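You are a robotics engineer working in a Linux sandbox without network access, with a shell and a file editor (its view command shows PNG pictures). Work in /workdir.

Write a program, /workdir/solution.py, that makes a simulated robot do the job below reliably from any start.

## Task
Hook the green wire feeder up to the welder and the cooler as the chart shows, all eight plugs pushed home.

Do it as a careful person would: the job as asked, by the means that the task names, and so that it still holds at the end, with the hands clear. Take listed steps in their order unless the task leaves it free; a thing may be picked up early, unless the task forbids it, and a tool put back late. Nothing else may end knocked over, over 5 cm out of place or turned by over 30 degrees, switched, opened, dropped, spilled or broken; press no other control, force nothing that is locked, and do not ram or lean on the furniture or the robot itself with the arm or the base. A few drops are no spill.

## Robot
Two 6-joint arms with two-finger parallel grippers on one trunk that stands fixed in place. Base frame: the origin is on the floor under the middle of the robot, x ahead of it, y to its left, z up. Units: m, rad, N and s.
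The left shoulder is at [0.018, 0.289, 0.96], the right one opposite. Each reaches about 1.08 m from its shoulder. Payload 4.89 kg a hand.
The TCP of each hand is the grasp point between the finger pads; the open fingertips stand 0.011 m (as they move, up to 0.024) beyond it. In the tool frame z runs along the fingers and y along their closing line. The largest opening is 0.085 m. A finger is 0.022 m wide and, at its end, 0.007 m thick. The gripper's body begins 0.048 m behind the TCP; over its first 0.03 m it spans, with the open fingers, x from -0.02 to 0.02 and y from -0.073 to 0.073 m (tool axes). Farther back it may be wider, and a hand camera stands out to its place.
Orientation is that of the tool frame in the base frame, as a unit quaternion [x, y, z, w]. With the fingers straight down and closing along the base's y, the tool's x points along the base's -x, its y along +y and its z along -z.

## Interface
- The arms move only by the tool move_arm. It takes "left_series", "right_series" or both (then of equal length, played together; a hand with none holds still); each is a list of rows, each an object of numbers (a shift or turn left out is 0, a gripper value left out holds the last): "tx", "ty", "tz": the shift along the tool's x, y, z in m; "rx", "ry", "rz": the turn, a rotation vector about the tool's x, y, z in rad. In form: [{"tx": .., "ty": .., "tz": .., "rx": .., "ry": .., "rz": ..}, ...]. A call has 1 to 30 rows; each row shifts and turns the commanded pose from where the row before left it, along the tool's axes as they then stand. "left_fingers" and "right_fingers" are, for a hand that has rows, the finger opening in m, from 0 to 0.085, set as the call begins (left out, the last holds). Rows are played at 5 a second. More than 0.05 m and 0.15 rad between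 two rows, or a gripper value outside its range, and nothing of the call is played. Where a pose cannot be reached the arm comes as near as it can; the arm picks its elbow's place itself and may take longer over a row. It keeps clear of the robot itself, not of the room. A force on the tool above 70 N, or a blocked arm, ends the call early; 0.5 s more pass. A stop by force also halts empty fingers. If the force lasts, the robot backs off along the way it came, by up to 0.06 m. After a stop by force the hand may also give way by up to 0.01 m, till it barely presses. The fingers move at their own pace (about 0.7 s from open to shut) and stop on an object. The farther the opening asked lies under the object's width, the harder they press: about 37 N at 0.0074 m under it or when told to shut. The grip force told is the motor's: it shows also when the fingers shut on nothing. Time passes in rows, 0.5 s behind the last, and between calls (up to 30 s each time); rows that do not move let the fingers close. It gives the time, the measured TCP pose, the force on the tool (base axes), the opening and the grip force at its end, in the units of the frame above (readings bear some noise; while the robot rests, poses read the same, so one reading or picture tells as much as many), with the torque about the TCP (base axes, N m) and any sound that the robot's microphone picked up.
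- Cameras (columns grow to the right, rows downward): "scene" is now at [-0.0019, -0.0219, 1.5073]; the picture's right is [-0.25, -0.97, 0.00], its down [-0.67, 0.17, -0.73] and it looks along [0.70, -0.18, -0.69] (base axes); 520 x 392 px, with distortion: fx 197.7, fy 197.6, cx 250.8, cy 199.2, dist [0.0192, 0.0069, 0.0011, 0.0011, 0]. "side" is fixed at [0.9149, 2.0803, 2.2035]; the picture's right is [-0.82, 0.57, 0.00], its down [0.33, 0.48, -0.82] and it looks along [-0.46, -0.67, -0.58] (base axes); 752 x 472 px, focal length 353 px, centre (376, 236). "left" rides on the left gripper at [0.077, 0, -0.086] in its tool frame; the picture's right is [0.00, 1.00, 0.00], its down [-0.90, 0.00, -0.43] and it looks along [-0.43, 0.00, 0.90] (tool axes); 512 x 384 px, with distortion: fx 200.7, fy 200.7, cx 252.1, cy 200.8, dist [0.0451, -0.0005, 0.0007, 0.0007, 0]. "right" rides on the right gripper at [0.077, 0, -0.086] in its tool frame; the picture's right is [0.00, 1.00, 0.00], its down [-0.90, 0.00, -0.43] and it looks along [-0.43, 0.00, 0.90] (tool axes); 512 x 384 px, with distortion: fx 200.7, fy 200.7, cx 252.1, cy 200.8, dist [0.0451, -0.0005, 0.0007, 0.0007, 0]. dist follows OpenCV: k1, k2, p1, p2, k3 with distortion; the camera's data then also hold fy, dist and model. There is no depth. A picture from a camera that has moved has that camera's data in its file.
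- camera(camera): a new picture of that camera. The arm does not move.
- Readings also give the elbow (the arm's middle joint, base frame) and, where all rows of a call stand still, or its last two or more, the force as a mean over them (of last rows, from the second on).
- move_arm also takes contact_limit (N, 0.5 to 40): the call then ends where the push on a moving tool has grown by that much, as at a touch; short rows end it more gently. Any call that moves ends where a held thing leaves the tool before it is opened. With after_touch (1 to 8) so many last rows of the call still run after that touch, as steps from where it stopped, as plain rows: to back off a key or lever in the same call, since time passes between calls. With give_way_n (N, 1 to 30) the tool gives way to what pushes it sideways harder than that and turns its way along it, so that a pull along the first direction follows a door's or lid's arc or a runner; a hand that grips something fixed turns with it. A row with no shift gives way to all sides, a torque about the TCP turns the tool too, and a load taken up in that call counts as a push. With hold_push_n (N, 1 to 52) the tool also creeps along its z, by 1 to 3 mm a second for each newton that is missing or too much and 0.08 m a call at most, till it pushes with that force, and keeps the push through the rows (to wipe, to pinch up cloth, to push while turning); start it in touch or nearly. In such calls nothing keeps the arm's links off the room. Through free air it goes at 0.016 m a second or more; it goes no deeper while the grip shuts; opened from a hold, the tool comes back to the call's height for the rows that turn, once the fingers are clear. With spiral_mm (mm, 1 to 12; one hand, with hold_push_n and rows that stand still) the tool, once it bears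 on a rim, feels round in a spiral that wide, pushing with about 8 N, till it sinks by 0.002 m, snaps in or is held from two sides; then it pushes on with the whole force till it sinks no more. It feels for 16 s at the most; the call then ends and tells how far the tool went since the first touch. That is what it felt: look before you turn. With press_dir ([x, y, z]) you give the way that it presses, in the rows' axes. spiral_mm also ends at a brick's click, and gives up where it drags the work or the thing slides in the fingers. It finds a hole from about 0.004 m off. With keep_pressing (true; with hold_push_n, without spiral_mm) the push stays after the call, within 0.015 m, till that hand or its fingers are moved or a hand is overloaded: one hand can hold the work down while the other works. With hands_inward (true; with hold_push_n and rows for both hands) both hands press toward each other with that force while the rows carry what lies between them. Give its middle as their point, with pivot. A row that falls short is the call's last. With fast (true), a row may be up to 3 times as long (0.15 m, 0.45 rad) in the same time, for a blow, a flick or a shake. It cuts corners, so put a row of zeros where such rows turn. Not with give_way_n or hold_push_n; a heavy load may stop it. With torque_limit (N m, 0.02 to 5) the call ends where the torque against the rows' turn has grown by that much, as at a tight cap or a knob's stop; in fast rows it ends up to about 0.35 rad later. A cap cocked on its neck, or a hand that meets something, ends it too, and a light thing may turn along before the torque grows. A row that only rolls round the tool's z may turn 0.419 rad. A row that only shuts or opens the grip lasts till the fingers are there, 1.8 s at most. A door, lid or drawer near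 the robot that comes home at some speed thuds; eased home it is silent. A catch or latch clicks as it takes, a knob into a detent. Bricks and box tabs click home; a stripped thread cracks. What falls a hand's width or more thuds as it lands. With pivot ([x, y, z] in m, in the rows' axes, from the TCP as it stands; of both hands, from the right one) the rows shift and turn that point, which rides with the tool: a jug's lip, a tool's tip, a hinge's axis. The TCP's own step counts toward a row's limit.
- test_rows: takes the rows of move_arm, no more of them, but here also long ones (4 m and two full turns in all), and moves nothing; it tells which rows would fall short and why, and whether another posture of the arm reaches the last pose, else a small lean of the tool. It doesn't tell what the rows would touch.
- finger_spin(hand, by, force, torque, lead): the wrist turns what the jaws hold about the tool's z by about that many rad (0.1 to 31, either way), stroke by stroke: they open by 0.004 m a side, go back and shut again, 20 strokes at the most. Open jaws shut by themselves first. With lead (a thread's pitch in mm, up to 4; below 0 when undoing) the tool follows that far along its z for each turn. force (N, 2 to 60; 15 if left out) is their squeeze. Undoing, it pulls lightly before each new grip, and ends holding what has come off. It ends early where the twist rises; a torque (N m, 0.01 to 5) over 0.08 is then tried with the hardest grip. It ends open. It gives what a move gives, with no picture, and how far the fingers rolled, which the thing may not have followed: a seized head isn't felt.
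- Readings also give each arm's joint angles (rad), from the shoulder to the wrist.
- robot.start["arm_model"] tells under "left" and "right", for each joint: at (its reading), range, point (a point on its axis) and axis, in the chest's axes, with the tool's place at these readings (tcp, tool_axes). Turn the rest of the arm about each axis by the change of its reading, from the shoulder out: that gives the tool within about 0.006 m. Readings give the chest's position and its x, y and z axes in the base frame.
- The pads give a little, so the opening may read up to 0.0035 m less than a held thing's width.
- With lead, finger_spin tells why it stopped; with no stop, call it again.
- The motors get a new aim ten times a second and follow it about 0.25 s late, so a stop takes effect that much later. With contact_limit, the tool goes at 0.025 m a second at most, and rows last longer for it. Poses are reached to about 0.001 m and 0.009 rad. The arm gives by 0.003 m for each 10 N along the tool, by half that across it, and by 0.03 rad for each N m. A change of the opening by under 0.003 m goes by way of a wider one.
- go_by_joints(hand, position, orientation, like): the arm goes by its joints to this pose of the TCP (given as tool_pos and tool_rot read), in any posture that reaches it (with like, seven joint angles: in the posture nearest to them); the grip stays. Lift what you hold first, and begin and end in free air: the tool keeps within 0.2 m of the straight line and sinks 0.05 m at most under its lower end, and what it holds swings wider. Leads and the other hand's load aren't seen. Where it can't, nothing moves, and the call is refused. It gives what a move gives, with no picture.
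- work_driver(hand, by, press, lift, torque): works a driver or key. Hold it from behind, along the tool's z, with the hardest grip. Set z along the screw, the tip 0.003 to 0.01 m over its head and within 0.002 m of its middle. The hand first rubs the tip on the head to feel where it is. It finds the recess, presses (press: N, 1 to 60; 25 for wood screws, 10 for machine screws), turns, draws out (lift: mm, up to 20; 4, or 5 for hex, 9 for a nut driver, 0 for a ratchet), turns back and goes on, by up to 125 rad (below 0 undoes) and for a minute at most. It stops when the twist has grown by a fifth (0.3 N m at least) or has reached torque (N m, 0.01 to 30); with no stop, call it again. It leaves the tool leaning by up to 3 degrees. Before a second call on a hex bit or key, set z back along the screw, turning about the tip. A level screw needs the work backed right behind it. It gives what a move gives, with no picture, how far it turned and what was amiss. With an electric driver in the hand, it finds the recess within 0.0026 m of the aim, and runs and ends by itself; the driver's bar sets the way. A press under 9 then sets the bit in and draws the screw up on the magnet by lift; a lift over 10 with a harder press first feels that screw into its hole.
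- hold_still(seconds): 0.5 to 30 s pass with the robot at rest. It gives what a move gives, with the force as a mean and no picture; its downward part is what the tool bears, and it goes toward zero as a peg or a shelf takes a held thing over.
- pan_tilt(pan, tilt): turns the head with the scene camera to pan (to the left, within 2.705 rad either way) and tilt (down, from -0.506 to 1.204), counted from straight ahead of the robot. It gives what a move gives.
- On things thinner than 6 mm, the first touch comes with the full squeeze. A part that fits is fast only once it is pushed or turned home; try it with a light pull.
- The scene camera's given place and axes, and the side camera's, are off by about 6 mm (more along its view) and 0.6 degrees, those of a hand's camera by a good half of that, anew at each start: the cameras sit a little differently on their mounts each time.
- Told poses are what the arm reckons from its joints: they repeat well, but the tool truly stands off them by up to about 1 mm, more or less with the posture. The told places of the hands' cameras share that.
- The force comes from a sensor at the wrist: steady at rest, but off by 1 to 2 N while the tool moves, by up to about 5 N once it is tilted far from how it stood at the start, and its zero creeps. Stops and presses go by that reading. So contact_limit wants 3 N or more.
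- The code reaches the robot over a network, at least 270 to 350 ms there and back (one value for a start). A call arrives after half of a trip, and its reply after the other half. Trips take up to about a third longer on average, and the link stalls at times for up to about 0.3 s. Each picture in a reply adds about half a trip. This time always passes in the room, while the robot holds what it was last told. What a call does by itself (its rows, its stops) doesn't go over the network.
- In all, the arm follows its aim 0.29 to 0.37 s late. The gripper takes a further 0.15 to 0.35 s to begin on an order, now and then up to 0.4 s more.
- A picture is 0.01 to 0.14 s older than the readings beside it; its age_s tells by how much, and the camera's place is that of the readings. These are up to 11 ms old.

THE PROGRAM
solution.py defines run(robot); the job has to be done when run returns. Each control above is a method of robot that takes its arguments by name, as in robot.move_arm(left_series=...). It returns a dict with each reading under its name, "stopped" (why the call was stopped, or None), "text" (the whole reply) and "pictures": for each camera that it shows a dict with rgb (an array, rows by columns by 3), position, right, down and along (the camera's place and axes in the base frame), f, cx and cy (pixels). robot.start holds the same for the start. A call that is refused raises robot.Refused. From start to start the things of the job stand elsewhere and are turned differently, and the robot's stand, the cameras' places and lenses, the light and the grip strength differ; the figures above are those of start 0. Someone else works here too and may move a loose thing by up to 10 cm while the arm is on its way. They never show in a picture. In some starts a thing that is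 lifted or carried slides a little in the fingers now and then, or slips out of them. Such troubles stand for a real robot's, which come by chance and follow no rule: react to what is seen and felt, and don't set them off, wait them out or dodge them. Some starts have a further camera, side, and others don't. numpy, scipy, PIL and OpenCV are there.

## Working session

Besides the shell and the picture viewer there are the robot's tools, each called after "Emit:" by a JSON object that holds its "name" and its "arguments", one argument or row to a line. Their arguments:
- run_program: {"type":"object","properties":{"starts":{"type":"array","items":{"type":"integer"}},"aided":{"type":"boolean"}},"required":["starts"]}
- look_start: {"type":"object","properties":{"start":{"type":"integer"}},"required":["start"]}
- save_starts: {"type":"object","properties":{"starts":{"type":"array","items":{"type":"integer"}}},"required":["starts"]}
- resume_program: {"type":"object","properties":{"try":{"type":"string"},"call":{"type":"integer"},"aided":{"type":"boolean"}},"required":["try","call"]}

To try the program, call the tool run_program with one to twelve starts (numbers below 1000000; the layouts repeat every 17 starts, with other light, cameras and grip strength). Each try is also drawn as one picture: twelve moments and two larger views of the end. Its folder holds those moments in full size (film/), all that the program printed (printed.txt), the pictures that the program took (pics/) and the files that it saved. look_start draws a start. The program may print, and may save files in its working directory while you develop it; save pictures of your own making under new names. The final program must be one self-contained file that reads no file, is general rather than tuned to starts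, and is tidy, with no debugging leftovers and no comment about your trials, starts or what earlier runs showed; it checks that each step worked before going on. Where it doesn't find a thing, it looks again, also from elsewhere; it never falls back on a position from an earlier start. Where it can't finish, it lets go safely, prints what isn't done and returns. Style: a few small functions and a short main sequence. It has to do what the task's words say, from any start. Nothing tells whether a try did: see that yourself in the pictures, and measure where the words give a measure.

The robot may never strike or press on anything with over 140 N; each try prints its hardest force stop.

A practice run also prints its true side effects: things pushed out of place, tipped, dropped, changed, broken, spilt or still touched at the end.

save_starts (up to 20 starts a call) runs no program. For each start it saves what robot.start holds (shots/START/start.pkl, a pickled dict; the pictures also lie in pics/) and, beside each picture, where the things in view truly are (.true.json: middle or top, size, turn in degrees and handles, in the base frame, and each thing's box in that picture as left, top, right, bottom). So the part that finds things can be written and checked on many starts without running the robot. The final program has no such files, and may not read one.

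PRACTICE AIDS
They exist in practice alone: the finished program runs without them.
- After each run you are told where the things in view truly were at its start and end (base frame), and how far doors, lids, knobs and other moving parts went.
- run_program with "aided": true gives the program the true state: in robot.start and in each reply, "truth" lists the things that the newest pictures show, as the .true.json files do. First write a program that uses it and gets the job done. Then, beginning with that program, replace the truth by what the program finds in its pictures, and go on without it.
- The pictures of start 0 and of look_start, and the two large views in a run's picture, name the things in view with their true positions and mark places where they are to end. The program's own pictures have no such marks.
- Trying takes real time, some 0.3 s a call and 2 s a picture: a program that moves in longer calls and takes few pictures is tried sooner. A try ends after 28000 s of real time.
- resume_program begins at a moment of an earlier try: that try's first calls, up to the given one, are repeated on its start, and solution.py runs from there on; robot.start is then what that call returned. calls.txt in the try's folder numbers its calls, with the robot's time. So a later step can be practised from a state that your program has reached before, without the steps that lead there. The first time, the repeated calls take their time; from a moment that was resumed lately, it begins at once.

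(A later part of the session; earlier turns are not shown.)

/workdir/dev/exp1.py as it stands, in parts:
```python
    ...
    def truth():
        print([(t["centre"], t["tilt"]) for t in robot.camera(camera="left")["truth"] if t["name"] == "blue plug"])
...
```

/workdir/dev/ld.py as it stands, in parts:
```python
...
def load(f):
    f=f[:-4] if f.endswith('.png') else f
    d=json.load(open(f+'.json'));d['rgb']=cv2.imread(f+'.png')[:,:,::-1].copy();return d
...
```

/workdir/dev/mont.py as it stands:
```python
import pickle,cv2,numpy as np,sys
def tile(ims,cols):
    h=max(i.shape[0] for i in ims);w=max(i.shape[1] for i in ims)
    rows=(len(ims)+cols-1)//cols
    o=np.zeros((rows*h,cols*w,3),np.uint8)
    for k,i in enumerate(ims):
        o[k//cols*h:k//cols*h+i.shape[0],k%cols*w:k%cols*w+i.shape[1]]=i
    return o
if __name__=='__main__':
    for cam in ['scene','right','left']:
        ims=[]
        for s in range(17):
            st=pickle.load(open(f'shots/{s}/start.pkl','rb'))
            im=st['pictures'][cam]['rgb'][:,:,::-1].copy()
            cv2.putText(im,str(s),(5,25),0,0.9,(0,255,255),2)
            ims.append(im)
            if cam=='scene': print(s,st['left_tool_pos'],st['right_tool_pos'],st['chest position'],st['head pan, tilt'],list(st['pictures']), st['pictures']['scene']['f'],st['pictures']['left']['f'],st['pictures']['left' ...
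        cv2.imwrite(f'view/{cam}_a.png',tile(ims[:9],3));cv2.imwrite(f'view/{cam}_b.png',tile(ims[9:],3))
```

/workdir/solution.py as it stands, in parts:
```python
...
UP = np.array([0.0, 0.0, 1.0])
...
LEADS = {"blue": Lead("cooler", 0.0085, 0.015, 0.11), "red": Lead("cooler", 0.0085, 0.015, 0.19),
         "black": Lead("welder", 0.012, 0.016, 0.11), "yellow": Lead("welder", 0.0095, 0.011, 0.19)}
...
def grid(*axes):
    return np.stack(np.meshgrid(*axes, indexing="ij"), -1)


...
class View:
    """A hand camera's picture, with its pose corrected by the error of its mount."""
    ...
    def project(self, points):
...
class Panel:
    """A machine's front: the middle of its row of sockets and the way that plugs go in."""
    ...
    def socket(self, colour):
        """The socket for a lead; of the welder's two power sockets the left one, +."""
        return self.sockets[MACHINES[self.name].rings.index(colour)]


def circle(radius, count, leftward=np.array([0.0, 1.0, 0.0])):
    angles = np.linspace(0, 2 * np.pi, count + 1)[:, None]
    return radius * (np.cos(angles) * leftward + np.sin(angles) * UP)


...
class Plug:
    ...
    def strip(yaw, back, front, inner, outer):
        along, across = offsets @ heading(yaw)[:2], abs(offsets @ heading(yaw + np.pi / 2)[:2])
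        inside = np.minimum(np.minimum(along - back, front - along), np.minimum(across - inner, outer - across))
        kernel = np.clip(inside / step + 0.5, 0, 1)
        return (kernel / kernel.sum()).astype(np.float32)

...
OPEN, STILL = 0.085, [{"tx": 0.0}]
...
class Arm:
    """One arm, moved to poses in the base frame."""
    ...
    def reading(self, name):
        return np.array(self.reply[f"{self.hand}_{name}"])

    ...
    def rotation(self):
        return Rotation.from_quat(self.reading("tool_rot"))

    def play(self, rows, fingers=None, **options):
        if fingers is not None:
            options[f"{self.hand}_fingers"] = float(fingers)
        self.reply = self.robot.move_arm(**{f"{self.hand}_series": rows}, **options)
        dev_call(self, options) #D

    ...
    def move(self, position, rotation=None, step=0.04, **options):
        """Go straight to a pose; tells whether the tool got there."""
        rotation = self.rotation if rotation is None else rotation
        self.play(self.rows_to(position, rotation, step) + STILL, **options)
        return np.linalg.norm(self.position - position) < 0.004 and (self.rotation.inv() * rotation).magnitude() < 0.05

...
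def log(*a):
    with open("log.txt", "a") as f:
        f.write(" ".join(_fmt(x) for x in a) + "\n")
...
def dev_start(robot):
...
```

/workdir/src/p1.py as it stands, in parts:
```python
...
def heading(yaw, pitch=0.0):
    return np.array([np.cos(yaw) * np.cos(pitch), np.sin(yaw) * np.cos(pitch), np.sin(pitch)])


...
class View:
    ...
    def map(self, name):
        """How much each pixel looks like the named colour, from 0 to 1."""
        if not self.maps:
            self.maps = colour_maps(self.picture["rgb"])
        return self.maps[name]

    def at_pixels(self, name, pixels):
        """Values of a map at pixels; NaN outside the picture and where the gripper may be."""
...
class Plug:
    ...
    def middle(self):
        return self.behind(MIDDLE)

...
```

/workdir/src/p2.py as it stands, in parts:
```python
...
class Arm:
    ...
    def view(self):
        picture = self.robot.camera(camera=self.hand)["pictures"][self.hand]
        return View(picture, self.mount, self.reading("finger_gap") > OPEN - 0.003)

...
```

```bash
cd /workdir && ls runs | tail -30 && cat dev/sum.py dev/seg.py dev/vw.py dev/st1.py && python dev/sum.py 010 | cut -c1-220 | head -120
```

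```text
005_start0
005_start1
005_start10
005_start11
005_start2
005_start3
005_start4
005_start5
005_start6
005_start7
005_start8
005_start9
006_start1
006_start14
006_start15
006_start4
006_start8
006_start9
007_start0
008_start0
009_start0
009_start6
010_start1
010_start11
010_start14
010_start15
010_start3
010_start5
010_start8
010_start9
import sys,glob,re
# one line per attempt
for d in sorted(sum((glob.glob(f'runs/{a}*') for a in sys.argv[1:]),[])):
    print('==',d); line=''
    for l in open(d+'/log.txt'):
        l=l.strip()
        if l.startswith('JOB'):
            if line: print(line)
            m=re.match(r"JOB (\w+) \[(.*)\] (\d+) (\S+)",l); line=f"{m[1]}{m[2].count(',')+1} t{float(m[4]):.0f}"
        elif l.startswith('#') and ' pic ' in l: last=l.split()[0]
        elif l.startswith('in the way'): line+=' ROOM '+l.split()[3].split('[')[0]
        elif l.startswith('refit'):
            p=l.split(); y=re.search(r'yaw (\S+) pitch (\S+)\]',l); line+=f" {last} y{y[1]}"+(f" p{y[2]}" if abs(int(y[2]))>9 else '')+(f" fit{p[1]}/{p[2]}" if min(float(p[1]),float(p[2]))<.6 else ''); fresh=1
        elif l.startswith('grip') and 'y' in line[6:]:
            m=re.match(r'grip \((.*)\) risk (\S+)',l)
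            if ' #' in line and (m[1]!='0.42, 0.0, 0.0, 0.01, 0.01' or float(m[2])>.5): line+=f" g({m[1].replace(' ','').replace('0.','.')}) r{m[2]}"
        elif l.startswith('gap'): line+=' gap%.0f'%(1e3*float(l.split()[1]))
        elif l.startswith(('touch','end')): line+=' '+l[0]+'%.0f'%float(re.search(r'\[\s*(\S+)',l)[1])
        elif l.startswith('press'): line+=' P'+l.split()[1]+('!' if 'True' in l else '-')
        elif l.startswith('pull'): line+='' if float(l.split()[-1])<1 else ' '+l
        elif l.startswith('NOTE'): line+=' '+l[5:]
        elif l.startswith('#') and ('stopped' in l or 'heard' in l or 'short' in l):
            if 'thud' in l: line+=' THUD'
            if 'changed by as much' in l: line+=' c'
            elif 'sank' in l or ('heard: snap' in l and 'stopped' not in l): pass
            else: line+=' <'+l.split()[0]+' '+l[l.find('gap')+9:][:100]+'>'
        elif 'mount None' in l: print(l)
    print(line)
import sys,re
# seg.py run from to colour : log between call numbers, with the truth of a colour
d,a,b,c=sys.argv[1],int(sys.argv[2]),int(sys.argv[3]),sys.argv[4]
T={}
try:
    for l in open(f'runs/{d}/truth.txt'): k,r=l.split(' ',1);T[k]='; '.join(x.strip() for x in r.split(';') if any(q in x for q in c.split(',')))
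except FileNotFoundError: pass
n=0;last=''
for l in open(f'runs/{d}/log.txt'):
    l=l.strip();m=re.match(r'#(\d+)',l)
    if m:n=int(m[1])
    if l.startswith('cooler['): print(l)
    if a<=n<=b:
        if ' pic ' in l:
            t=T.get(l.split()[0],'');l+=' '+(t if t!=last else '=');last=t
        if l.startswith('cand') and not any(q in l for q in c.split(',')): continue
        print(l.replace('stopped in row','').replace('the force on the tool changed by as much as was asked; the','contact').replace('the right tool went since the first touch','went').replace('the left tool went since the first touch','went')[:200])
import sys,glob,cv2,re,os
sys.path.insert(0,'/workdir/dev')
from mont import tile
# vw.py cols run:call,call ... : pictures by my call numbers
ims=[]
for a in sys.argv[2:]:
    d,ns=a.split(':')
    calls=[int(l.split()[0][1:]) for l in open(f'runs/{d}/log.txt') if ' pic ' in l]
    fs=[f for f in sorted(glob.glob(f'runs/{d}/pics/*.png')) if not os.path.basename(f).startswith('000')]
    for n in ns.split(','):
        i=len(calls)-1 if n=='e' else min(range(len(calls)),key=lambda i:abs(calls[i]-int(n)))
        im=cv2.imread(fs[i])[::-1,::-1].copy();im=(255*(im/255.)**0.8).astype('uint8')[40:]
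        cv2.putText(im,f'{d} #{calls[i]}',(5,15),0,0.5,(0,255,255),1);ims.append(im)
cv2.imwrite('view/a.png',tile(ims,int(sys.argv[1])))
import sys,glob,re,numpy as np
rows=[]
for d in sorted(sum((glob.glob(f'runs/{a}*') for a in sys.argv[1:]),[])):
    T={}
    for l in open(d+'/truth.txt'):
        k,r=l.split(' ',1);T[k]=[(m[0],np.array(eval(m[1])),float(m[2]),float(m[3])) for m in re.findall(r'(\w+) (\[.*?\]) (\S+) ([-\d]+)',r)]
    fin=T[max(T,key=lambda k:int(k[1:]))]
    for l in open(d+'/log.txt'):
        l=l.strip()
        if l.startswith('JOB'): c=l.split()[1];n=l.count(',')+1
        if ' pic ' in l: k=l.split()[0];hand=l.split()[2]
        if l.startswith('touch'):
            t=np.array(l[l.find('[')+1:-1].split(),float)
            P=[p for p in T[k] if p[0]==c and p[1][2]>0.78]
            S=[p for p in fin if p[0]==c and p[1][2]>0.795]
            pr=[(p,s) for p in P for s in S if 0.015<np.linalg.norm(p[1]-s[1])<0.045]
            if not pr: continue
            p,s=pr[0];a=np.radians(s[2]);pin=dict(black=16,yellow=11).get(c,15)
            L=(61+pin)/2;dd=(p[1]-s[1])*1e3
            lat=dd@[-np.sin(a),np.cos(a),0]+L*np.radians(p[2]-s[2]);ax=dd@[np.cos(a),np.sin(a),0]+pin+12
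            vz=p[1][2]*1e3-801.3-L*np.radians(p[3])
            rows.append((c,n,hand[0],round(t[0]/np.cos(a)+pin,1),round(ax,1),round(lat,1),round(vz,1),p[3]))
for c in ('blue','red','black','yellow'):
  for n in (2,1):
    print(c,n,' '.join(f'{r[2]}[in{r[3]:.0f} a{r[4]:.0f} l{r[5]:.1f} z{r[6]:.1f} p{r[7]:.0f}]' for r in rows if r[:2]==(c,n)))
== runs/010_start1
blue2 t26 #20 y-1 g(.42,.0,.0,.004,.01) r0.1 gap17 c t-14 P25! e2
blue1 t80 #42 y50 g(.42,.006,.0,.01,.01) r0.1 gap16 c t-13 P25! e2
red2 t138 #62 y1 g(.72,-.008,.22,.01,.01) r1.7 c
red2 t160 #71 y-27 g(.42,.0,.22,.004,.01) r0.5 gap16 c t-15 P25- P28- P40! e3
red1 t220
red1 t225
red1 t237
red1 t248
red1 t260
black2 t271 #117 y-12 gap25 c t-16 P25! e-2
black1 t330 #137 y-48 gap23 c t-16 P25! e-1
yellow2 t377 #157 y1 gap18 c t-8 P28! e-2
yellow1 t420 #177 y-21 gap19 c t-9 P25! e1
== runs/010_start11
blue2 t24 #20 y-2 gap17 c t-13 P25! e-0
blue1 t77 #42 y10 gap15 c t-10 P28! e-0
red2 t129 #64 y-8 gap17 c t-8 P28! e1
red1 t180 #86 y21 gap16 c t-10 P28! e0
black2 t231 ROOM yellow #108 y-21 gap19
black2 t271 #123 y11 gap25 c t-14 P25! e-1
black1 t315 #143 y-32 gap23 c t-15 P25! e-0
yellow2 t360 #163 y-3 gap19 c t-8 P25! e-1
yellow1 t408 #183 y-21 gap19 c t-6 P28! e2
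== runs/010_start14
blue2 t24 ROOM red #20 y6 gap17
blue2 t65 #35 y-5 g(.42,.0,.0,.01,.004) r0.2 gap17 c t-13 P25! e2
blue1 t110 #55 y2 gap16 c t-10 P28! e-1
red2 t153 #75 y-14 g(.42,.0,.0,.01,.01) r0.6 gap17 c t-10 P28! e0
red1 t195 #95 y23 gap17 c t-10 P28! e1
black2 t238 ROOM yellow #115 y-18 gap19
black2 t272 #130 y24 gap25 c t-15 P25! e0
black1 t317 #150 y-29 gap23 c t-16 P25! e-1
yellow2 t362 #170 y-6 gap19 c t-5 P28! e2
yellow1 t400 #190 y-29 gap19 c t-10 P25! e2
== runs/010_start15
blue2 t24 #20 y4 gap17 c t-10 P28! e-1
blue1 t77 #42 y18 gap16 c t-7 P28! e1
red2 t128 ROOM yellow #64 y6 gap19
red2 t169 #79 y-5 g(.42,.0,.0,.01,.01) r1.7 gap17 c t-10 P28! e0
red1 t214 #101 y8 gap17 c t-8 P28! e2
black2 t264 #123 y2 gap25 c t-14 P25! e-0
black1 t315 #143 y-39 p-13 g(.34,.006,-.22,.004,.01) r6.9 c
black1 t334 #152 y-39 p-13 g(.34,.006,-.22,.004,.01) r6.8 c
black1 t354 #161 y-40 p-12 g(.34,.006,-.22,.004,.01) r5.7 c
black1 t375 #170 y-40 p-12 g(.34,.006,-.22,.004,.01) r5.3 c
black1 t395 #179 y-40 p-12 g(.34,.006,-.22,.004,.01) r5.3 c
black1 t415 #188 y-40 p-12 g(.34,.006,-.22,.004,.01) r4.9 c
yellow2 t434 ROOM black #197 y-39 p-14 g(.42,.006,.0,.004,.01) r3.6 c
yellow2 t455 ROOM black #206 y-39 p-14 g(.42,.006,.0,.004,.01) r4.2 c
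yellow2 t476 ROOM black #215 y-38 p-13 g(.42,.006,.0,.004,.01) r3.9 c
yellow2 t497 #224 y-11 gap19 c t-6 P28! e-0
yellow1 t538 #244 y4 g(.42,.006,.0,.01,.01) r0.0 c
yellow1 t559 #253 y6 g(.42,.006,.0,.01,.01) r0.1 c
yellow1 t579 #262 y2 g(.42,.0,.0,.01,.004) r0.3 gap19 c t-9 P25! e0
== runs/010_start3
blue2 t25 ROOM red #20 y-1 gap17
blue2 t67 #35 y20 gap17 c t-12 P25! e8
blue1 t114 #57 y20 gap16 c t-10 P28- P40- e-15
blue1 t177 #80 y15 gap16 c t-9 P28- P40- e-15
blue1 t233 #103 y13 gap16 c t-8 P28- P40- e-4
blue1 t288 #126 y10 gap16 c t-12 P25- P28- P40- e0 <#141   ['heard: pop']>
blue1 t348 #151 y10 gap16 c t-7 P28- P40- e-4
red2 t402 ROOM blue #174 y22 p-10 gap16
red2 t439 ROOM blue #189 y22 gap16
red2 t476 ROOM blue #204 y20 gap16
red2 t514 #221 y-1 gap17 c t-12 P25! e5
red1 t570 #243 y13 gap16 c t-13 P25! e4
black2 t628 #265 y15 gap25 c t-10 P28! e4
black1 t681 #285 y-31 gap23 c t-13 P25- P28- P40! e0
yellow2 t737 #309 y13 gap19 c t-5 P28! e4
yellow1 t781 #329 y-9 gap19 c t-7 P28! e-1
== runs/010_start5
blue2 t25 #20 y-7 gap17 c t-14 P25! e2
blue1 t76 #40 y11 gap16 c t-9 P28! e1
red2 t118 #60 y6 gap17 c t-8 P28! e2
red1 t160 #80 y17 gap17 c t-8 P28! e1
black2 t204 #100 y11 gap25 c t-12 P28! e1
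black1 t246 #120 y-37 gap23 c t-15 P25- P28- P40- e-2
black1 t307 #145 y-37 gap23 c t-15 P25- P28- P40- e-0
black1 t368 #170 y-37 gap23 c t-15 P25! e0
yellow2 t414 #190 y15 gap19 c t-5 P28! e1
yellow1 t454 #210 y-6 gap19 c t-9 P25! e-1
== runs/010_start8
blue2 t25 #20 y-5 gap17 c t-12 P25! e6
blue1 t80 #42 y17 gap16 c t-13 P25! e3
red2 t134 #64 y-11 gap17 c t-6 P28! e2
red1 t185 #86 y11 gap17 c t-4 P28! e2
black2 t236 ROOM yellow #108 y-9 gap19
black2 t275 #123 y34 gap25 c t-13 P28! e1
black1 t317 #143 y-30 gap23 c t-13 P25- P28- P40- e0 c
black1 t377 #168 y-32 gap23 c t-13 P25- P28- P40! e1
yellow2 t427 #192 y2 gap19 c t-8 P28! e-1
yellow1 t466 #212 y-15 gap19 c t-6 P28! e-1
== runs/010_start9
blue2 t26 #20 y-21 gap17 c t-8 P28! e1
blue1 t80 #40 y14 gap16 c t-10 P28! e0
red2 t124 #60 y23 gap17 c t-8 P28! e1
red1 t169 #80 y34 gap17 c t-9 P28! e1
black2 t216 #100 y5 gap25 c t-12 P28! e-1
black1 t260 #120 y-38 gap23 c t-14 P25- P28! e0
yellow2 t312 #142 y9 gap19 c t-9 P25! e0
yellow1 t360 #162 y-5 gap19 c t-10 P25! e-2
```

View /workdir/start0/pics/000_scene.png

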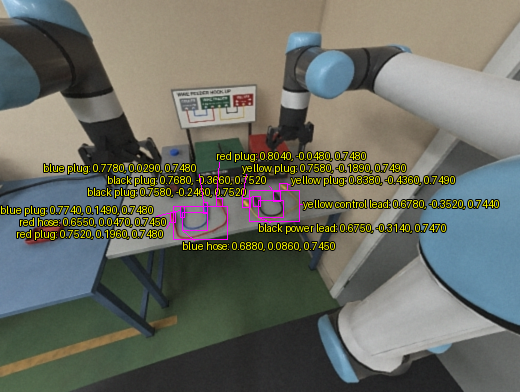

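```bash
cd /workdir && python dev/seg.py 010_start3 55 80 blue; python dev/seg.py 010_start5 118 150 black; python dev/vw.py 3 010_start3:65,88,292 010_start5:128,153,178
```

```text
cooler[0.9181 0.0822 0.8031 yaw 18.6] feeder[0.8930 -0.1525 0.8033 yaw -0.0] welder[0.9192 -0.4224 0.8032 yaw -10.5]
#57 pic left blue [0.844, 0.089, 0.748] 20 0; blue [0.872, -0.053, 0.801] 0 -2
refit 0.96 1.00 blue[0.8442 0.0896 0.7475 yaw 20 pitch -6]
grip (0.42, 0.0, 0.0, 0.01, 0.01) risk 0.0 plain 0.0 soft 74
gap 0.016
#64 pic left blue [0.881, 0.035, 0.801] 18 0; blue [0.872, -0.055, 0.802] 3 0
#65 t=155.3 left [0.884, 0.0351, 0.8235] F [ 0.  -0.1 -0.6] gap 0.016  11 (left hand): contact  []
touch [-9.9 -4.1  1. ]
press 28  False [-28.8   0.9   2.2]
press 40  False [-41.4   1.7   1.8]
end [-14.7  -4.6   0.3]
JOB blue ['cooler'] 3 177.1
#76 pic left blue [0.853, 0.081, 0.748] 15 0; blue [0.872, -0.053, 0.801] 0 -1
#78 pic left =
cand lift 0.0 score 0.78 share 1.00 blue[0.8511 0.0813 0.7477 yaw 14 pitch -5]
grip (0.42, 0.0, 0.0, 0.01, 0.01) risk 0.0 plain 0.0 soft 0
#80 pic left =
refit 1.00 1.00 blue[0.8520 0.0813 0.7480 yaw 15 pitch -4]
grip (0.42, 0.0, 0.0, 0.01, 0.01) risk 0.0 plain 0.0 soft 1
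gap 0.016
cooler[0.8983 -0.0023 0.8025 yaw 1.1] feeder[0.8927 -0.2530 0.8021 yaw -0.3] welder[0.8898 -0.5223 0.8012 yaw -0.3]
#118 pic right black [0.872, -0.356, 0.802] -1 -1; black [0.797, -0.512, 0.752] -37 2
cand lift 0.0 score 0.80 share 1.00 black[0.7968 -0.5103 0.7511 yaw -37 pitch -3]
grip (0.42, 0.0, 0.0, 0.01, 0.01) risk 0.0 plain 0.0 soft 33
#120 pic right =
refit 0.96 0.89 black[0.7966 -0.5103 0.7511 yaw -37 pitch -2]
grip (0.42, 0.0, 0.0, 0.01, 0.01) risk 0.0 plain 0.0 soft 23
gap 0.023
#127 pic right black [0.872, -0.356, 0.802] -2 0; black [0.84, -0.457, 0.8] -1 2
#128 t=276.3 right [0.8398, -0.4563, 0.817] F [-1.5 -0.5  0.9] gap 0.023  9 (right hand): contact  []
touch [-15.3  -0.2  -0.1]
#129 t=282.9 right [0.8512, -0.4565, 0.823] F [-2.   0.3  0.1] gap 0.023  8 (right hand): it sank and bears again, or is held from two sides; the com ['went: [0.0112, -0.0003, 0.0061]']
press 25 6 False [-2.   0.3  0.1]
press 28  False [-25.3   1.5   4.7]
press 40  False [-40.6   0.6   7.6]
end [-2.  -0.4  6. ]
JOB black ['welder'] 2 306.9
#141 pic right black [0.872, -0.356, 0.801] -2 -1; black [0.797, -0.512, 0.752] -38 1
#143 pic right =
cand lift 0.0 score 0.81 share 1.00 black[0.7964 -0.5103 0.7509 yaw -37 pitch -2]
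grip (0.42, 0.0, 0.0, 0.01, 0.01) risk 0.0 plain 0.0 soft 32
#145 pic right =
refit 0.98 0.94 black[0.7965 -0.5102 0.7508 yaw -37 pitch -0]
grip (0.42, 0.0, 0.0, 0.01, 0.01) risk 0.0 plain 0.0 soft 16
gap 0.023
```

View /workdir/view/a.png

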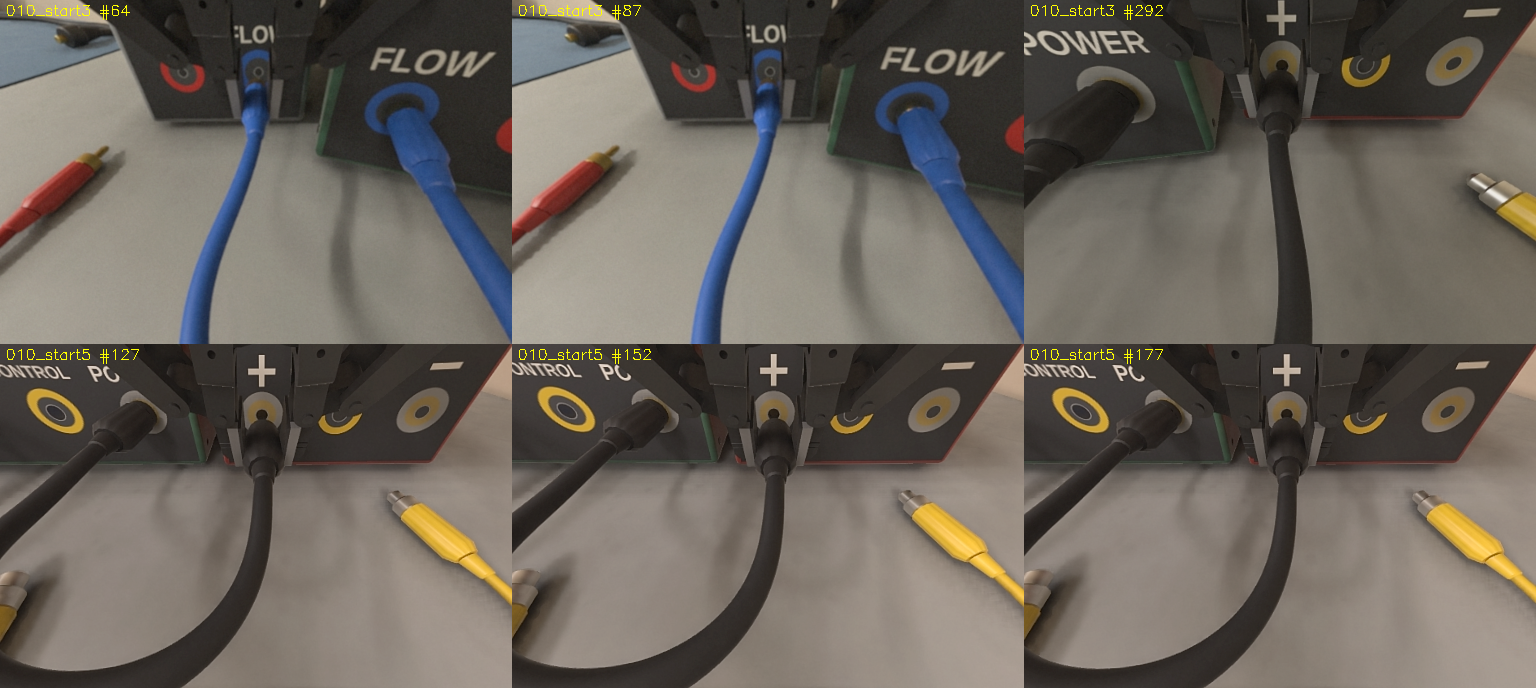

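```bash
cd /workdir && cat dev/ld.py dev/mont.py; cat > dev/held.py <<'E'
import sys,glob,re,os,json,numpy as np,cv2
sys.path.insert(0,'/workdir');sys.path.insert(0,'/workdir/dev')
import solution as S
S.log=lambda *a:None
from PIL import Image
def pic(f):
    j=json.load(open(f[:-4]+'.json'));j['rgb']=np.array(Image.open(f).convert('RGB'));return j
def items(pref):
  for d in sorted(sum((glob.glob(f'runs/{a}*') for a in pref),[])):
    T={}
    for l in open(d+'/truth.txt'):
        k,r=l.split(' ',1);T[k]=[(m[0],np.array(eval(m[1])),float(m[2]),float(m[3])) for m in re.findall(r'(\w+) (\[.*?\]) (\S+) ([-\d]+)',r)]
    fin=T[max(T,key=lambda k:int(k[1:]))]
    fs=[f for f in sorted(glob.glob(f'{d}/pics/*.png')) if not os.path.basename(f).startswith('000')]
    i=-1;M={};P={}
    for l in open(d+'/log.txt'):
        l=l.strip()
        if ' mount ' in l: M[l.split()[0]]=np.array(l[l.find('[')+1:-1].split(),float)/1e3
        if l.startswith('cooler['):
            for m in re.findall(r'(\w+)\[(\S+) (\S+) (\S+) yaw (\S+)\]',l): P[m[0]]=S.Panel(m[0],np.array(m[1:4],float),np.radians(float(m[4])))
        if l.startswith('JOB'): c=l.split()[1]
        if ' pic ' in l: k=l.split()[0];hand=l.split()[2];i+=1
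        if l.startswith('touch'):
            v=S.View(pic(fs[i]),M[hand],False)
            pan=min((P['feeder'],P[S.LEADS[c].machine]),key=lambda p:abs((p.socket(c)-v.position)@p.leftward))
            Pp=[p for p in T[k] if p[0]==c and p[1][2]>0.78];Ss=[p for p in fin if p[0]==c and p[1][2]>0.795]
            pr=[(p,s) for p in Pp for s in Ss if 0.015<np.linalg.norm(p[1]-s[1])<0.045]
            tr=None
            if pr:
                p,s=pr[0];a=np.radians(s[2]);pin=dict(black=16,yellow=11).get(c,15)
                L=(61+pin)/2;dd=(p[1]-s[1])*1e3
                tr=(dd@[np.cos(a),np.sin(a),0]+pin+12,dd@[-np.sin(a),np.cos(a),0]+L*np.radians(p[2]-s[2]),p[1][2]*1e3-801.8-L*np.radians(p[3]),p[3])
            yield d[5:],k,c,v,pan,tr
if __name__=='__main__':
    from mont import tile
    ims=[]
    for d,k,c,v,pan,tr in list(items(sys.argv[1:]))[:40]:
        g=S.grid(np.arange(0.03,-0.04,-0.0004),np.arange(0.03,-0.03,-0.0004))
        px=v.project(pan.socket(c)+g[...,:1]*S.UP+g[...,1:]*pan.leftward).astype('float32')
        im=cv2.remap(v.picture['rgb'][...,::-1].copy(),px[...,0],px[...,1],cv2.INTER_CUBIC);im=(255*(im/255.)**0.7).astype('uint8')
        cv2.circle(im,(75,75),1,(0,255,0),-1)
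        ims.append(im)
    cv2.imwrite('view/a.png',tile(ims,8))
E
python dev/held.py 010
```

```text
import json,cv2,numpy as np,glob,re,sys
sys.path.insert(0,'/workdir');sys.path.insert(0,'/workdir/src');sys.path.insert(0,'/workdir/dev')
def load(f):
    f=f[:-4] if f.endswith('.png') else f
    d=json.load(open(f+'.json'));d['rgb']=cv2.imread(f+'.png')[:,:,::-1].copy();return d
def mounts(run):
    o={}
    for l in open(run+'/log.txt'):
        m=re.match(r'(left|right) mount \[(.*)\]',l)
        if m:o[m[1]]=np.array(m[2].split(),float)/1e3
    return o
def pics(run): return [f for f in sorted(glob.glob(run+'/pics/*.png')) if not f.split('/')[-1].startswith('000')]
import pickle,cv2,numpy as np,sys
def tile(ims,cols):
    h=max(i.shape[0] for i in ims);w=max(i.shape[1] for i in ims)
    rows=(len(ims)+cols-1)//cols
    o=np.zeros((rows*h,cols*w,3),np.uint8)
    for k,i in enumerate(ims):
        o[k//cols*h:k//cols*h+i.shape[0],k%cols*w:k%cols*w+i.shape[1]]=i
    return o
if __name__=='__main__':
    for cam in ['scene','right','left']:
        ims=[]
        for s in range(17):
            st=pickle.load(open(f'shots/{s}/start.pkl','rb'))
            im=st['pictures'][cam]['rgb'][:,:,::-1].copy()
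            cv2.putText(im,str(s),(5,25),0,0.9,(0,255,255),2)
            ims.append(im)
            if cam=='scene': print(s,st['left_tool_pos'],st['right_tool_pos'],st['chest position'],st['head pan, tilt'],list(st['pictures']), st['pictures']['scene']['f'],st['pictures']['left']['f'],st['pictures']['left']['rgb'].shape)
        cv2.imwrite(f'view/{cam}_a.png',tile(ims[:9],3));cv2.imwrite(f'view/{cam}_b.png',tile(ims[9:],3))
```

View /workdir/view/a.png

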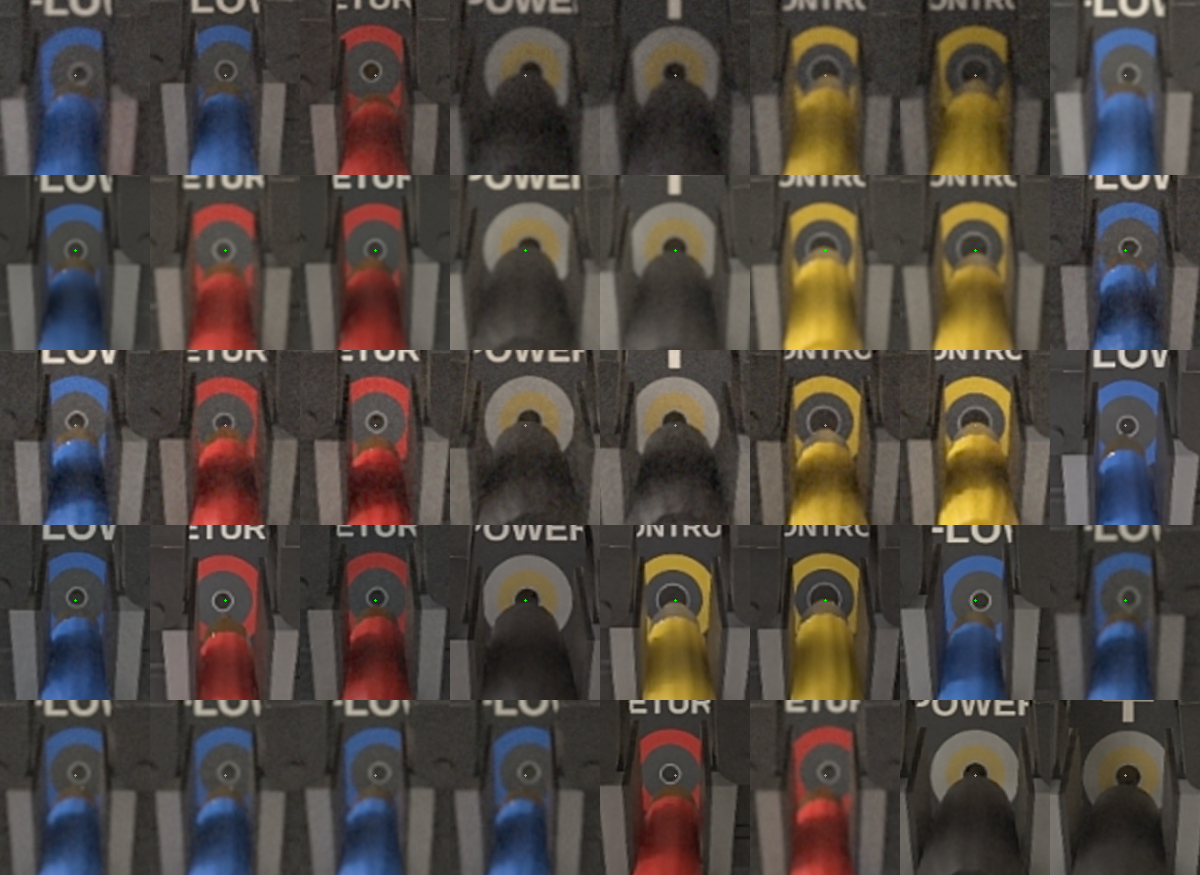

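```bash
cd /workdir && cat > dev/held2.py <<'E'
import sys;sys.path.insert(0,'/workdir/dev')
from held import *
from scipy.ndimage import map_coordinates
def centre(view,seat,name,top=0.021):
    side=S.heading(seat.yaw+np.pi/2)
    shifts=S.grid(np.arange(-0.006,0.0061,0.00025),np.arange(-0.005,0.0051,0.0005)).reshape(-1,2)
    radii=np.arange(0.002,top,0.0005)[:,None]
    angles=np.arcsin(np.minimum(0.008/radii,1))*np.linspace(-1,1,11)
    pattern=np.stack([radii*np.sin(angles),radii*np.cos(angles)],-1)
    px=view.project(seat.shoulder+(shifts[:,None,None]+pattern)@[side,S.UP])
    val=map_coordinates(view.map(name),[px[...,1],px[...,0]],order=1)
    sc=val.var(-1).mean(-1)/val.var((-1,-2))
    return shifts[sc.argmin()]*1e3,sc.min()
R=[]
for d,k,c,v,pan,tr in items(sys.argv[1:]):
    seat=S.Plug(c,pan.socket(c),pan.yaw)
    a=centre(v,seat,'shade');b=centre(v,seat,'bright');e=centre(v,seat,'shade',0.013)
    if tr: R.append((a[0][0],b[0][0],e[0][0],*tr,a[0][1],pan.middle[2]*1e3-801.8,a[1],b[1],list(S.LEADS).index(c)))
R=np.array(R);np.set_printoptions(precision=2,suppress=True,linewidth=150)
print(len(R),'lat raw',R[:,4].mean(),R[:,4].std())
for i in range(3): print(i,(R[:,4]+R[:,i]).mean(),(R[:,4]+R[:,i]).std(),np.abs(R[:,4]+R[:,i]).max())
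print('diff',np.abs(R[:,0]-R[:,1]).max(),np.abs(R[:,0]-R[:,2]).max(),'score max',R[:,9].max(),R[:,10].max())
print('vert shift',R[:,7].mean(),R[:,7].std(),'panel z err',R[:,8].mean(),R[:,8].std())
for c in range(4):
    r=R[R[:,-1]==c];print(c,'ax',r[:,3].mean().round(1),r[:,3].std().round(1),'vz',r[:,5].mean().round(1),r[:,5].std().round(1),r[:,5].min().round(1),r[:,5].max().round(1),'pitch',r[:,6].mean().round(1),'dz',r[:,7].mean().round(1),r[:,7].std().round(1), 'corr ax-dz',np.corrcoef(r[:,3],r[:,7]+r[:,8])[0,1].round(2))
E
python dev/held2.py 009 010
```

```text
80 lat raw 0.07439998491005415 1.2615347629490088
0 0.09002498491005935 1.0489596446570857 2.443706945219146
1 0.09939998491005934 1.0529379447443847 2.443706945219146
2 0.08689998491005935 1.0249189437354673 2.443706945219146
diff 0.2500000000000002 0.7500000000000007 score max 0.10322044044733047 0.09567999839782715
vert shift 0.2937499999999954 1.0176374292939496 panel z err 0.2812500000000483 1.057484485701794
0 ax 0.2 2.1 vz -0.7 1.0 -2.8 1.2 pitch 0.1 dz 0.4 0.8 corr ax-dz -0.47
1 ax -0.8 1.0 vz -0.8 1.7 -6.5 1.9 pitch 0.1 dz 0.5 0.8 corr ax-dz -0.18
2 ax 0.3 1.7 vz -1.0 1.2 -3.1 1.5 pitch 0.3 dz -0.0 1.4 corr ax-dz -0.53
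3 ax 0.8 2.1 vz -0.8 0.9 -2.8 1.2 pitch 0.0 dz 0.3 0.9 corr ax-dz -0.23
```

```bash
cd /workdir && sed -n 120,132p runs/010_start5/calls.txt | cut -c1-200; cat > dev/exp.py <<'E'
import sys
s=''.join(open(f'src/{n}.py').read() for n in ('p1','p2','p3','dev'))
open('solution.py','w').write(s+open(sys.argv[1]).read())
E
cat > dev/e1.py <<'E'

def run(robot):
    dev_start(robot)
    arm=Arm(robot,'right');arm.reply=robot.move_arm(right_series=STILL)
    rot=arm.rotation;side=rot.apply([0,1,0]);inward=np.cross(side,UP);pin=0.016
    pos=arm.position+(pin+0.012)*inward
    def tr():
        r=robot.camera(camera='right')
        P=[x for x in r['truth'] if 'black plug' in x['name'] and x['centre'][1]<-0.42][0]
        return f"plug rel {np.round((np.array(P['centre'])-arm.position)*1e3)} pitch {90-P['tilt']} yaw {P['yaw']+90}"
    for dy,dz in ((0,0),(0,2),(0,4),(0,-1),(2,2),(-2,2),(3,2)):
        p=pos+1e-3*(dy*side+dz*UP)
        arm.move(p-(pin+0.008)*inward,rot,step=0.003)
        log('TRY',dy,dz,tr())
        arm.move(p,rot,step=0.002,contact_limit=5)
        log(' touch',(arm.position-pos)*1e3)
        for f in (10,18,26):
            arm.play(8*STILL,hold_push_n=f,press_dir=arm.rotation.inv().apply(inward).tolist())
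            log(' press',f,(arm.position-pos)*1e3,arm.reading('contact_force'),arm.reading('wrist_torque'),'snap' in arm.reply['text'])
        log(' ',tr())
        arm.move(p-(pin+0.016)*inward,rot,step=0.002)
E
python dev/exp.py dev/e1.py
```

```text
120 256.9 s camera
121 258.7 s move_arm
122 262.7 s move_arm
123 265.0 s move_arm
124 267.4 s move_arm
125 271.2 s move_arm
126 273.1 s move_arm
127 273.4 s camera
128 276.3 s move_arm
129 282.9 s move_arm
130 284.3 s move_arm
131 286.8 s move_arm
132 288.1 s move_arm
```

Emit:
{"name": "resume_program", "arguments": {
  "try": "010_start5",
  "call": 127,
  "aided": true
}}

```text
start 5: the program ran to its end; ended at 390 s after 57 calls; force stops 0; side effects: hk black lead b is still touched; picture: runs/011_start5/film.png
truly, at the start (base frame, m): black power lead middle [0.687, -0.47, 0.747]; black plug middle [0.762, -0.395, 0.752], turned -79.0 degrees; black plug middle [0.785, -0.513, 0.752], turned -79.0 degrees; yellow control lead middle [0.659, -0.48, 0.744]; yellow plug middle [0.749, -0.323, 0.749], turned -76.0 degrees; yellow plug middle [0.813, -0.575, 0.749], turned -76.0 degrees; blue hose middle [0.745, -0.081, 0.745]; blue plug middle [0.84, -0.03, 0.748], turned -96.0 degrees; blue plug middle [0.827, -0.15, 0.748], turned -96.0 degrees; red hose middle [0.663, -0.113, 0.745]; red plug middle [0.774, 0.027, 0.748], turned -83.0 degrees; red plug middle [0.804, -0.222, 0.748], turned -83.0 degrees
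truly, at the end (base frame, m): black power lead middle [0.768, -0.396, 0.797]; black plug middle [0.872, -0.356, 0.802], turned -92.0 degrees; black plug middle [0.844, -0.452, 0.8], turned -91.0 degrees; yellow control lead middle [0.659, -0.48, 0.744]; yellow plug middle [0.749, -0.323, 0.749], turned -76.0 degrees; yellow plug middle [0.813, -0.575, 0.749], turned -76.0 degrees; blue hose middle [0.786, -0.095, 0.797]; blue plug middle [0.879, -0.036, 0.801], turned -89.0 degrees; blue plug middle [0.872, -0.153, 0.802], turned -89.0 degrees; red hose middle [0.748, -0.096, 0.785]; red plug middle [0.877, 0.03, 0.801], turned -89.0 degrees; red plug middle [0.872, -0.219, 0.801], turned -90.0 degrees; red inverter welder middle [1.025, -0.525, 0.851], turned -91.0 degrees; green wire feeder middle [1.057, -0.255, 0.841], turned -90.0 degrees
```

```bash
cd /workdir && grep -v ' pic ' runs/011_start5/log.txt | cut -c1-150 | sed 's/(right hand): the force.*//' 
```

```text
TRY 0 0 plug rel [ 13.  -1. -18.] pitch 2 yaw -1.0
      #4 t=279.3 right [0.8398, -0.4564, 0.8175] F [-0.7 -0.3  0.3] gap 0.023 stopped in row 8 
 touch [-15.3  -0.1  -0.3]
 press 10 [-15.2  -0.1  -0.1] [-7.7 -0.3  1.1] [-0.16  0.18 -0.02] False
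 press 18 [-15.   -0.    0.1] [-17.4  -0.4   3.1] [-0.12  0.36 -0.01] False
 press 26 [-14.7  -0.    0.1] [-25.3  -1.    3.4] [-0.13  0.46 -0.05] False
  plug rel [ 13.  -1. -18.] pitch 3 yaw -2.0
TRY 0 2 plug rel [ 13.  -1. -18.] pitch 1 yaw -1.0
      #12 t=294.6 right [0.8419, -0.4559, 0.82] F [-0.2 -0.1  0.9] gap 0.023 stopped in row 8 
 touch [-13.2   0.4   2.2]
 press 10 [-7.9  0.1  3.5] [-3.7  1.5  2.5] [-0.16  0.06  0.09] False
 press 18 [-3.8  0.2  3.8] [-15.9   1.8   3.4] [-0.14  0.12  0.12] False
      #15 t=302.2 right [0.8557, -0.4562, 0.8214] F [-25.2   1.1   5.8] gap 0.023  ['heard: snap']
 press 26 [0.6 0.1 3.6] [-25.2   1.1   5.8] [-0.1   0.14  0.09] True
  plug rel [ 13.  -1. -18.] pitch 2 yaw -1.0
      #17 t=307.3 right [0.8302, -0.4564, 0.8187] F [ 0.8 -0.1 -0.2] gap 0.023  ['heard: pop']
TRY 0 4 plug rel [ 13.  -2. -18.] pitch 2 yaw -1.0
      #20 t=312.1 right [0.8455, -0.456, 0.8217] F [2.3 0.1 0. ] gap 0.023 stopped in row 9 
 touch [-9.6  0.3  3.9]
 press 10 [-5.6  0.3  4.1] [-8.9  0.8  0.2] [-0.15  0.18  0.07] False
 press 18 [-3.9 -0.   4.3] [-19.3   2.1   2.5] [-0.07  0.11  0.16] False
      #23 t=319.8 right [0.8557, -0.456, 0.8217] F [-21.9   1.3   2.6] gap 0.023  ['heard: snap']
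 press 26 [0.6 0.3 3.9] [-21.9   1.3   2.6] [-0.12  0.1   0.1 ] True
  plug rel [ 13.  -1. -19.] pitch 3 yaw -2.0
      #25 t=324.9 right [0.8298, -0.4564, 0.8218] F [ 0.8 -0.7 -0.8] gap 0.023  ['heard: pop']
TRY 0 -1 plug rel [ 13.  -1. -18.] pitch 1 yaw -1.0
      #28 t=329.3 right [0.8396, -0.4561, 0.8167] F [-1.5 -0.6  0.4] gap 0.023 stopped in row 8 
 touch [-15.5   0.2  -1.1]
 press 10 [-15.3   0.2  -0.7] [-9.6  0.5  0.7] [-0.14  0.24  0.03] False
 press 18 [-15.2   0.3  -0.6] [-17.7  -0.6   3.2] [-0.07  0.31  0.03] False
 press 26 [-14.9   0.5  -0.4] [-25.5  -0.8   3.4] [-0.13  0.32 -0.05] False
  plug rel [ 13.  -1. -18.] pitch 2 yaw -2.0
TRY 2 2 plug rel [ 13.  -1. -18.] pitch 2 yaw -1.0
      #36 t=344.8 right [0.8403, -0.4544, 0.8193] F [ 0.8 -0.4  0.3] gap 0.023 stopped in row 6 
 touch [-14.8   1.9   1.5]
 press 10 [-8.   0.3  3.4] [-4.8 -3.1  1.7] [-0.22 -0.02 -0.12] False
 press 18 [-3.8  0.3  3.7] [-16.5  -3.4   3. ] [-0.18  0.14 -0.08] False
      #39 t=352.4 right [0.8557, -0.4559, 0.8214] F [-25.   -4.1   5. ] gap 0.023  ['heard: snap']
 press 26 [0.6 0.4 3.6] [-25.   -4.1   5. ] [-0.15  0.06 -0.07] True
  plug rel [ 13.  -1. -18.] pitch 2 yaw -2.0
      #41 t=357.4 right [0.8304, -0.4522, 0.8185] F [ 0.8 -0.4 -0.4] gap 0.023  ['heard: pop']
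TRY -2 2 plug rel [ 14.  -1. -18.] pitch 2 yaw -1.0
      #44 t=361.9 right [0.8398, -0.4587, 0.8192] F [-0.9  0.4  0.2] gap 0.023 stopped in row 7 
 touch [-15.3  -2.4   1.4]
 press 10 [-15.   -2.5   1.8] [-9.8  0.6  0.5] [-0.18  0.19 -0.02] False
 press 18 [-14.9  -2.4   1.8] [-17.6   0.    2.6] [-0.17  0.27 -0.05] False
 press 26 [-14.7  -2.5   1.7] [-24.7   1.    2.9] [-0.13  0.4   0.  ] False
  plug rel [ 13.  -1. -18.] pitch 3 yaw -2.0
TRY 3 2 plug rel [ 13.  -1. -18.] pitch 1 yaw -1.0
      #52 t=377.5 right [0.8399, -0.4534, 0.8193] F [-0.4 -0.4 -0.6] gap 0.023 stopped in row 8 
 touch [-15.2   2.9   1.5]
 press 10 [-12.9   1.7   2.8] [-7.7 -2.7  1. ] [-0.16  0.14 -0.04] False
 press 18 [-4.3  1.3  3.5] [-13.   -5.2   3.3] [-0.22  0.11 -0.19] False
      #55 t=385.1 right [0.8561, -0.4552, 0.8213] F [-26.   -5.    4.9] gap 0.023  ['heard: snap']
 press 26 [1.  1.1 3.5] [-26.   -5.    4.9] [-0.22  0.12 -0.13] True
  plug rel [ 13.  -2. -18.] pitch 2 yaw -2.0
      #57 t=390.1 right [0.8306, -0.4509, 0.8184] F [ 0.3 -0.8 -0.5] gap 0.023  ['heard: pop']
```

```bash
cd /workdir && ls runs | tr '\n' ' '; ls runs/005_start2 runs/005_start2/pics; cat dev/t7.py | head -50
```

```text
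002_start0 003_start0 004_start0 005_start0 005_start1 005_start10 005_start11 005_start2 005_start3 005_start4 005_start5 005_start6 005_start7 005_start8 005_start9 006_start1 006_start14 006_start15 006_start4 006_start8 006_start9 007_start0 008_start0 009_start0 009_start6 010_start1 010_start11 010_start14 010_start15 010_start3 010_start5 010_start8 010_start9 011_start5 runs/005_start2:
cal_left_0.02.pkl
cal_left_0.05.pkl
cal_left_0.085.pkl
cal_right_0.02.pkl
cal_right_0.05.pkl
cal_right_0.085.pkl
calls.txt
film
film.png
pics
printed.txt
solution.py

runs/005_start2/pics:
000_left.json
000_left.png
000_right.json
000_right.png
000_scene.json
000_scene.png
000_side.json
000_side.png
004_left.json
004_left.png
006_left.json
006_left.png
009_left.json
009_left.png
013_right.json
013_right.png
015_right.json
015_right.png
018_right.json
018_right.png
from ld import *
import time,solution as S
from solution import *
S.log=lambda *a:print(*[S._fmt(x) for x in a])
run='runs/007_start0';M=mounts(run)
V=[View(load(run+'/pics/005_left'),M['left']),View(load(run+'/pics/013_right'),M['right'])]
t=time.time();P=find_panels(V);S.log(P,time.time()-t)
class R: start={}
shop=Shop(R);shop.panels=P;shop.home={('blue','cooler')}
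vs=[View(load(run+'/pics/'+n),M['right']) for n in ('052_right','055_right')]
t=time.time();shop.loose={c:find_plugs(vs,c,shop.bench,P,len(shop.open_ends(c))) for c in LEADS};print(time.time()-t)
for c in shop.loose:
  for p in shop.loose[c]:
    t=time.time();p=settled(p,shop.bench);S.log(p,under_loop(shop,'black',p));best_grip(shop,p,*obstacles(shop,vs,p));print(time.time()-t)
```

```bash
cd /workdir && cat > dev/top.py <<'E'
from ld import *
import pickle,solution as S
from mont import tile
ims=[]
for s in range(17):
    st=pickle.load(open(f'shots/{s}/start.pkl','rb'))
    fs=glob.glob(f'runs/005_start{s}/pics/0[01][0-9]_[lr]*.png')+glob.glob(f'runs/006_start{s}/pics/0[01][0-9]_[lr]*.png')
    V=[S.View(st['pictures'][h]) for h in ('left','right')]
    g=S.grid(np.arange(0.98,0.58,-0.00165),np.arange(0.32,-0.68,-0.00165),[0.746])[:,:,0]
    out=np.zeros(g.shape[:2]+(3,),'uint8');best=np.full(g.shape[:2],9.)
    for v in V:
        px=v.project(g).astype('float32');ok=np.isfinite(v.at_pixels('red',px))
        im=cv2.remap(v.picture['rgb'][...,::-1].copy(),px[...,0],px[...,1],cv2.INTER_CUBIC)
        d=np.linalg.norm(g-v.position,axis=-1)+(~ok)*2
        m=d<best;out[m]=im[m];best[m]=d[m]
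    cv2.putText(out,str(s),(5,20),0,0.7,(0,255,255),2);ims.append(out)
cv2.imwrite('view/a.png',tile(ims,3))
E
python dev/top.py
```

```text
(no output)
```

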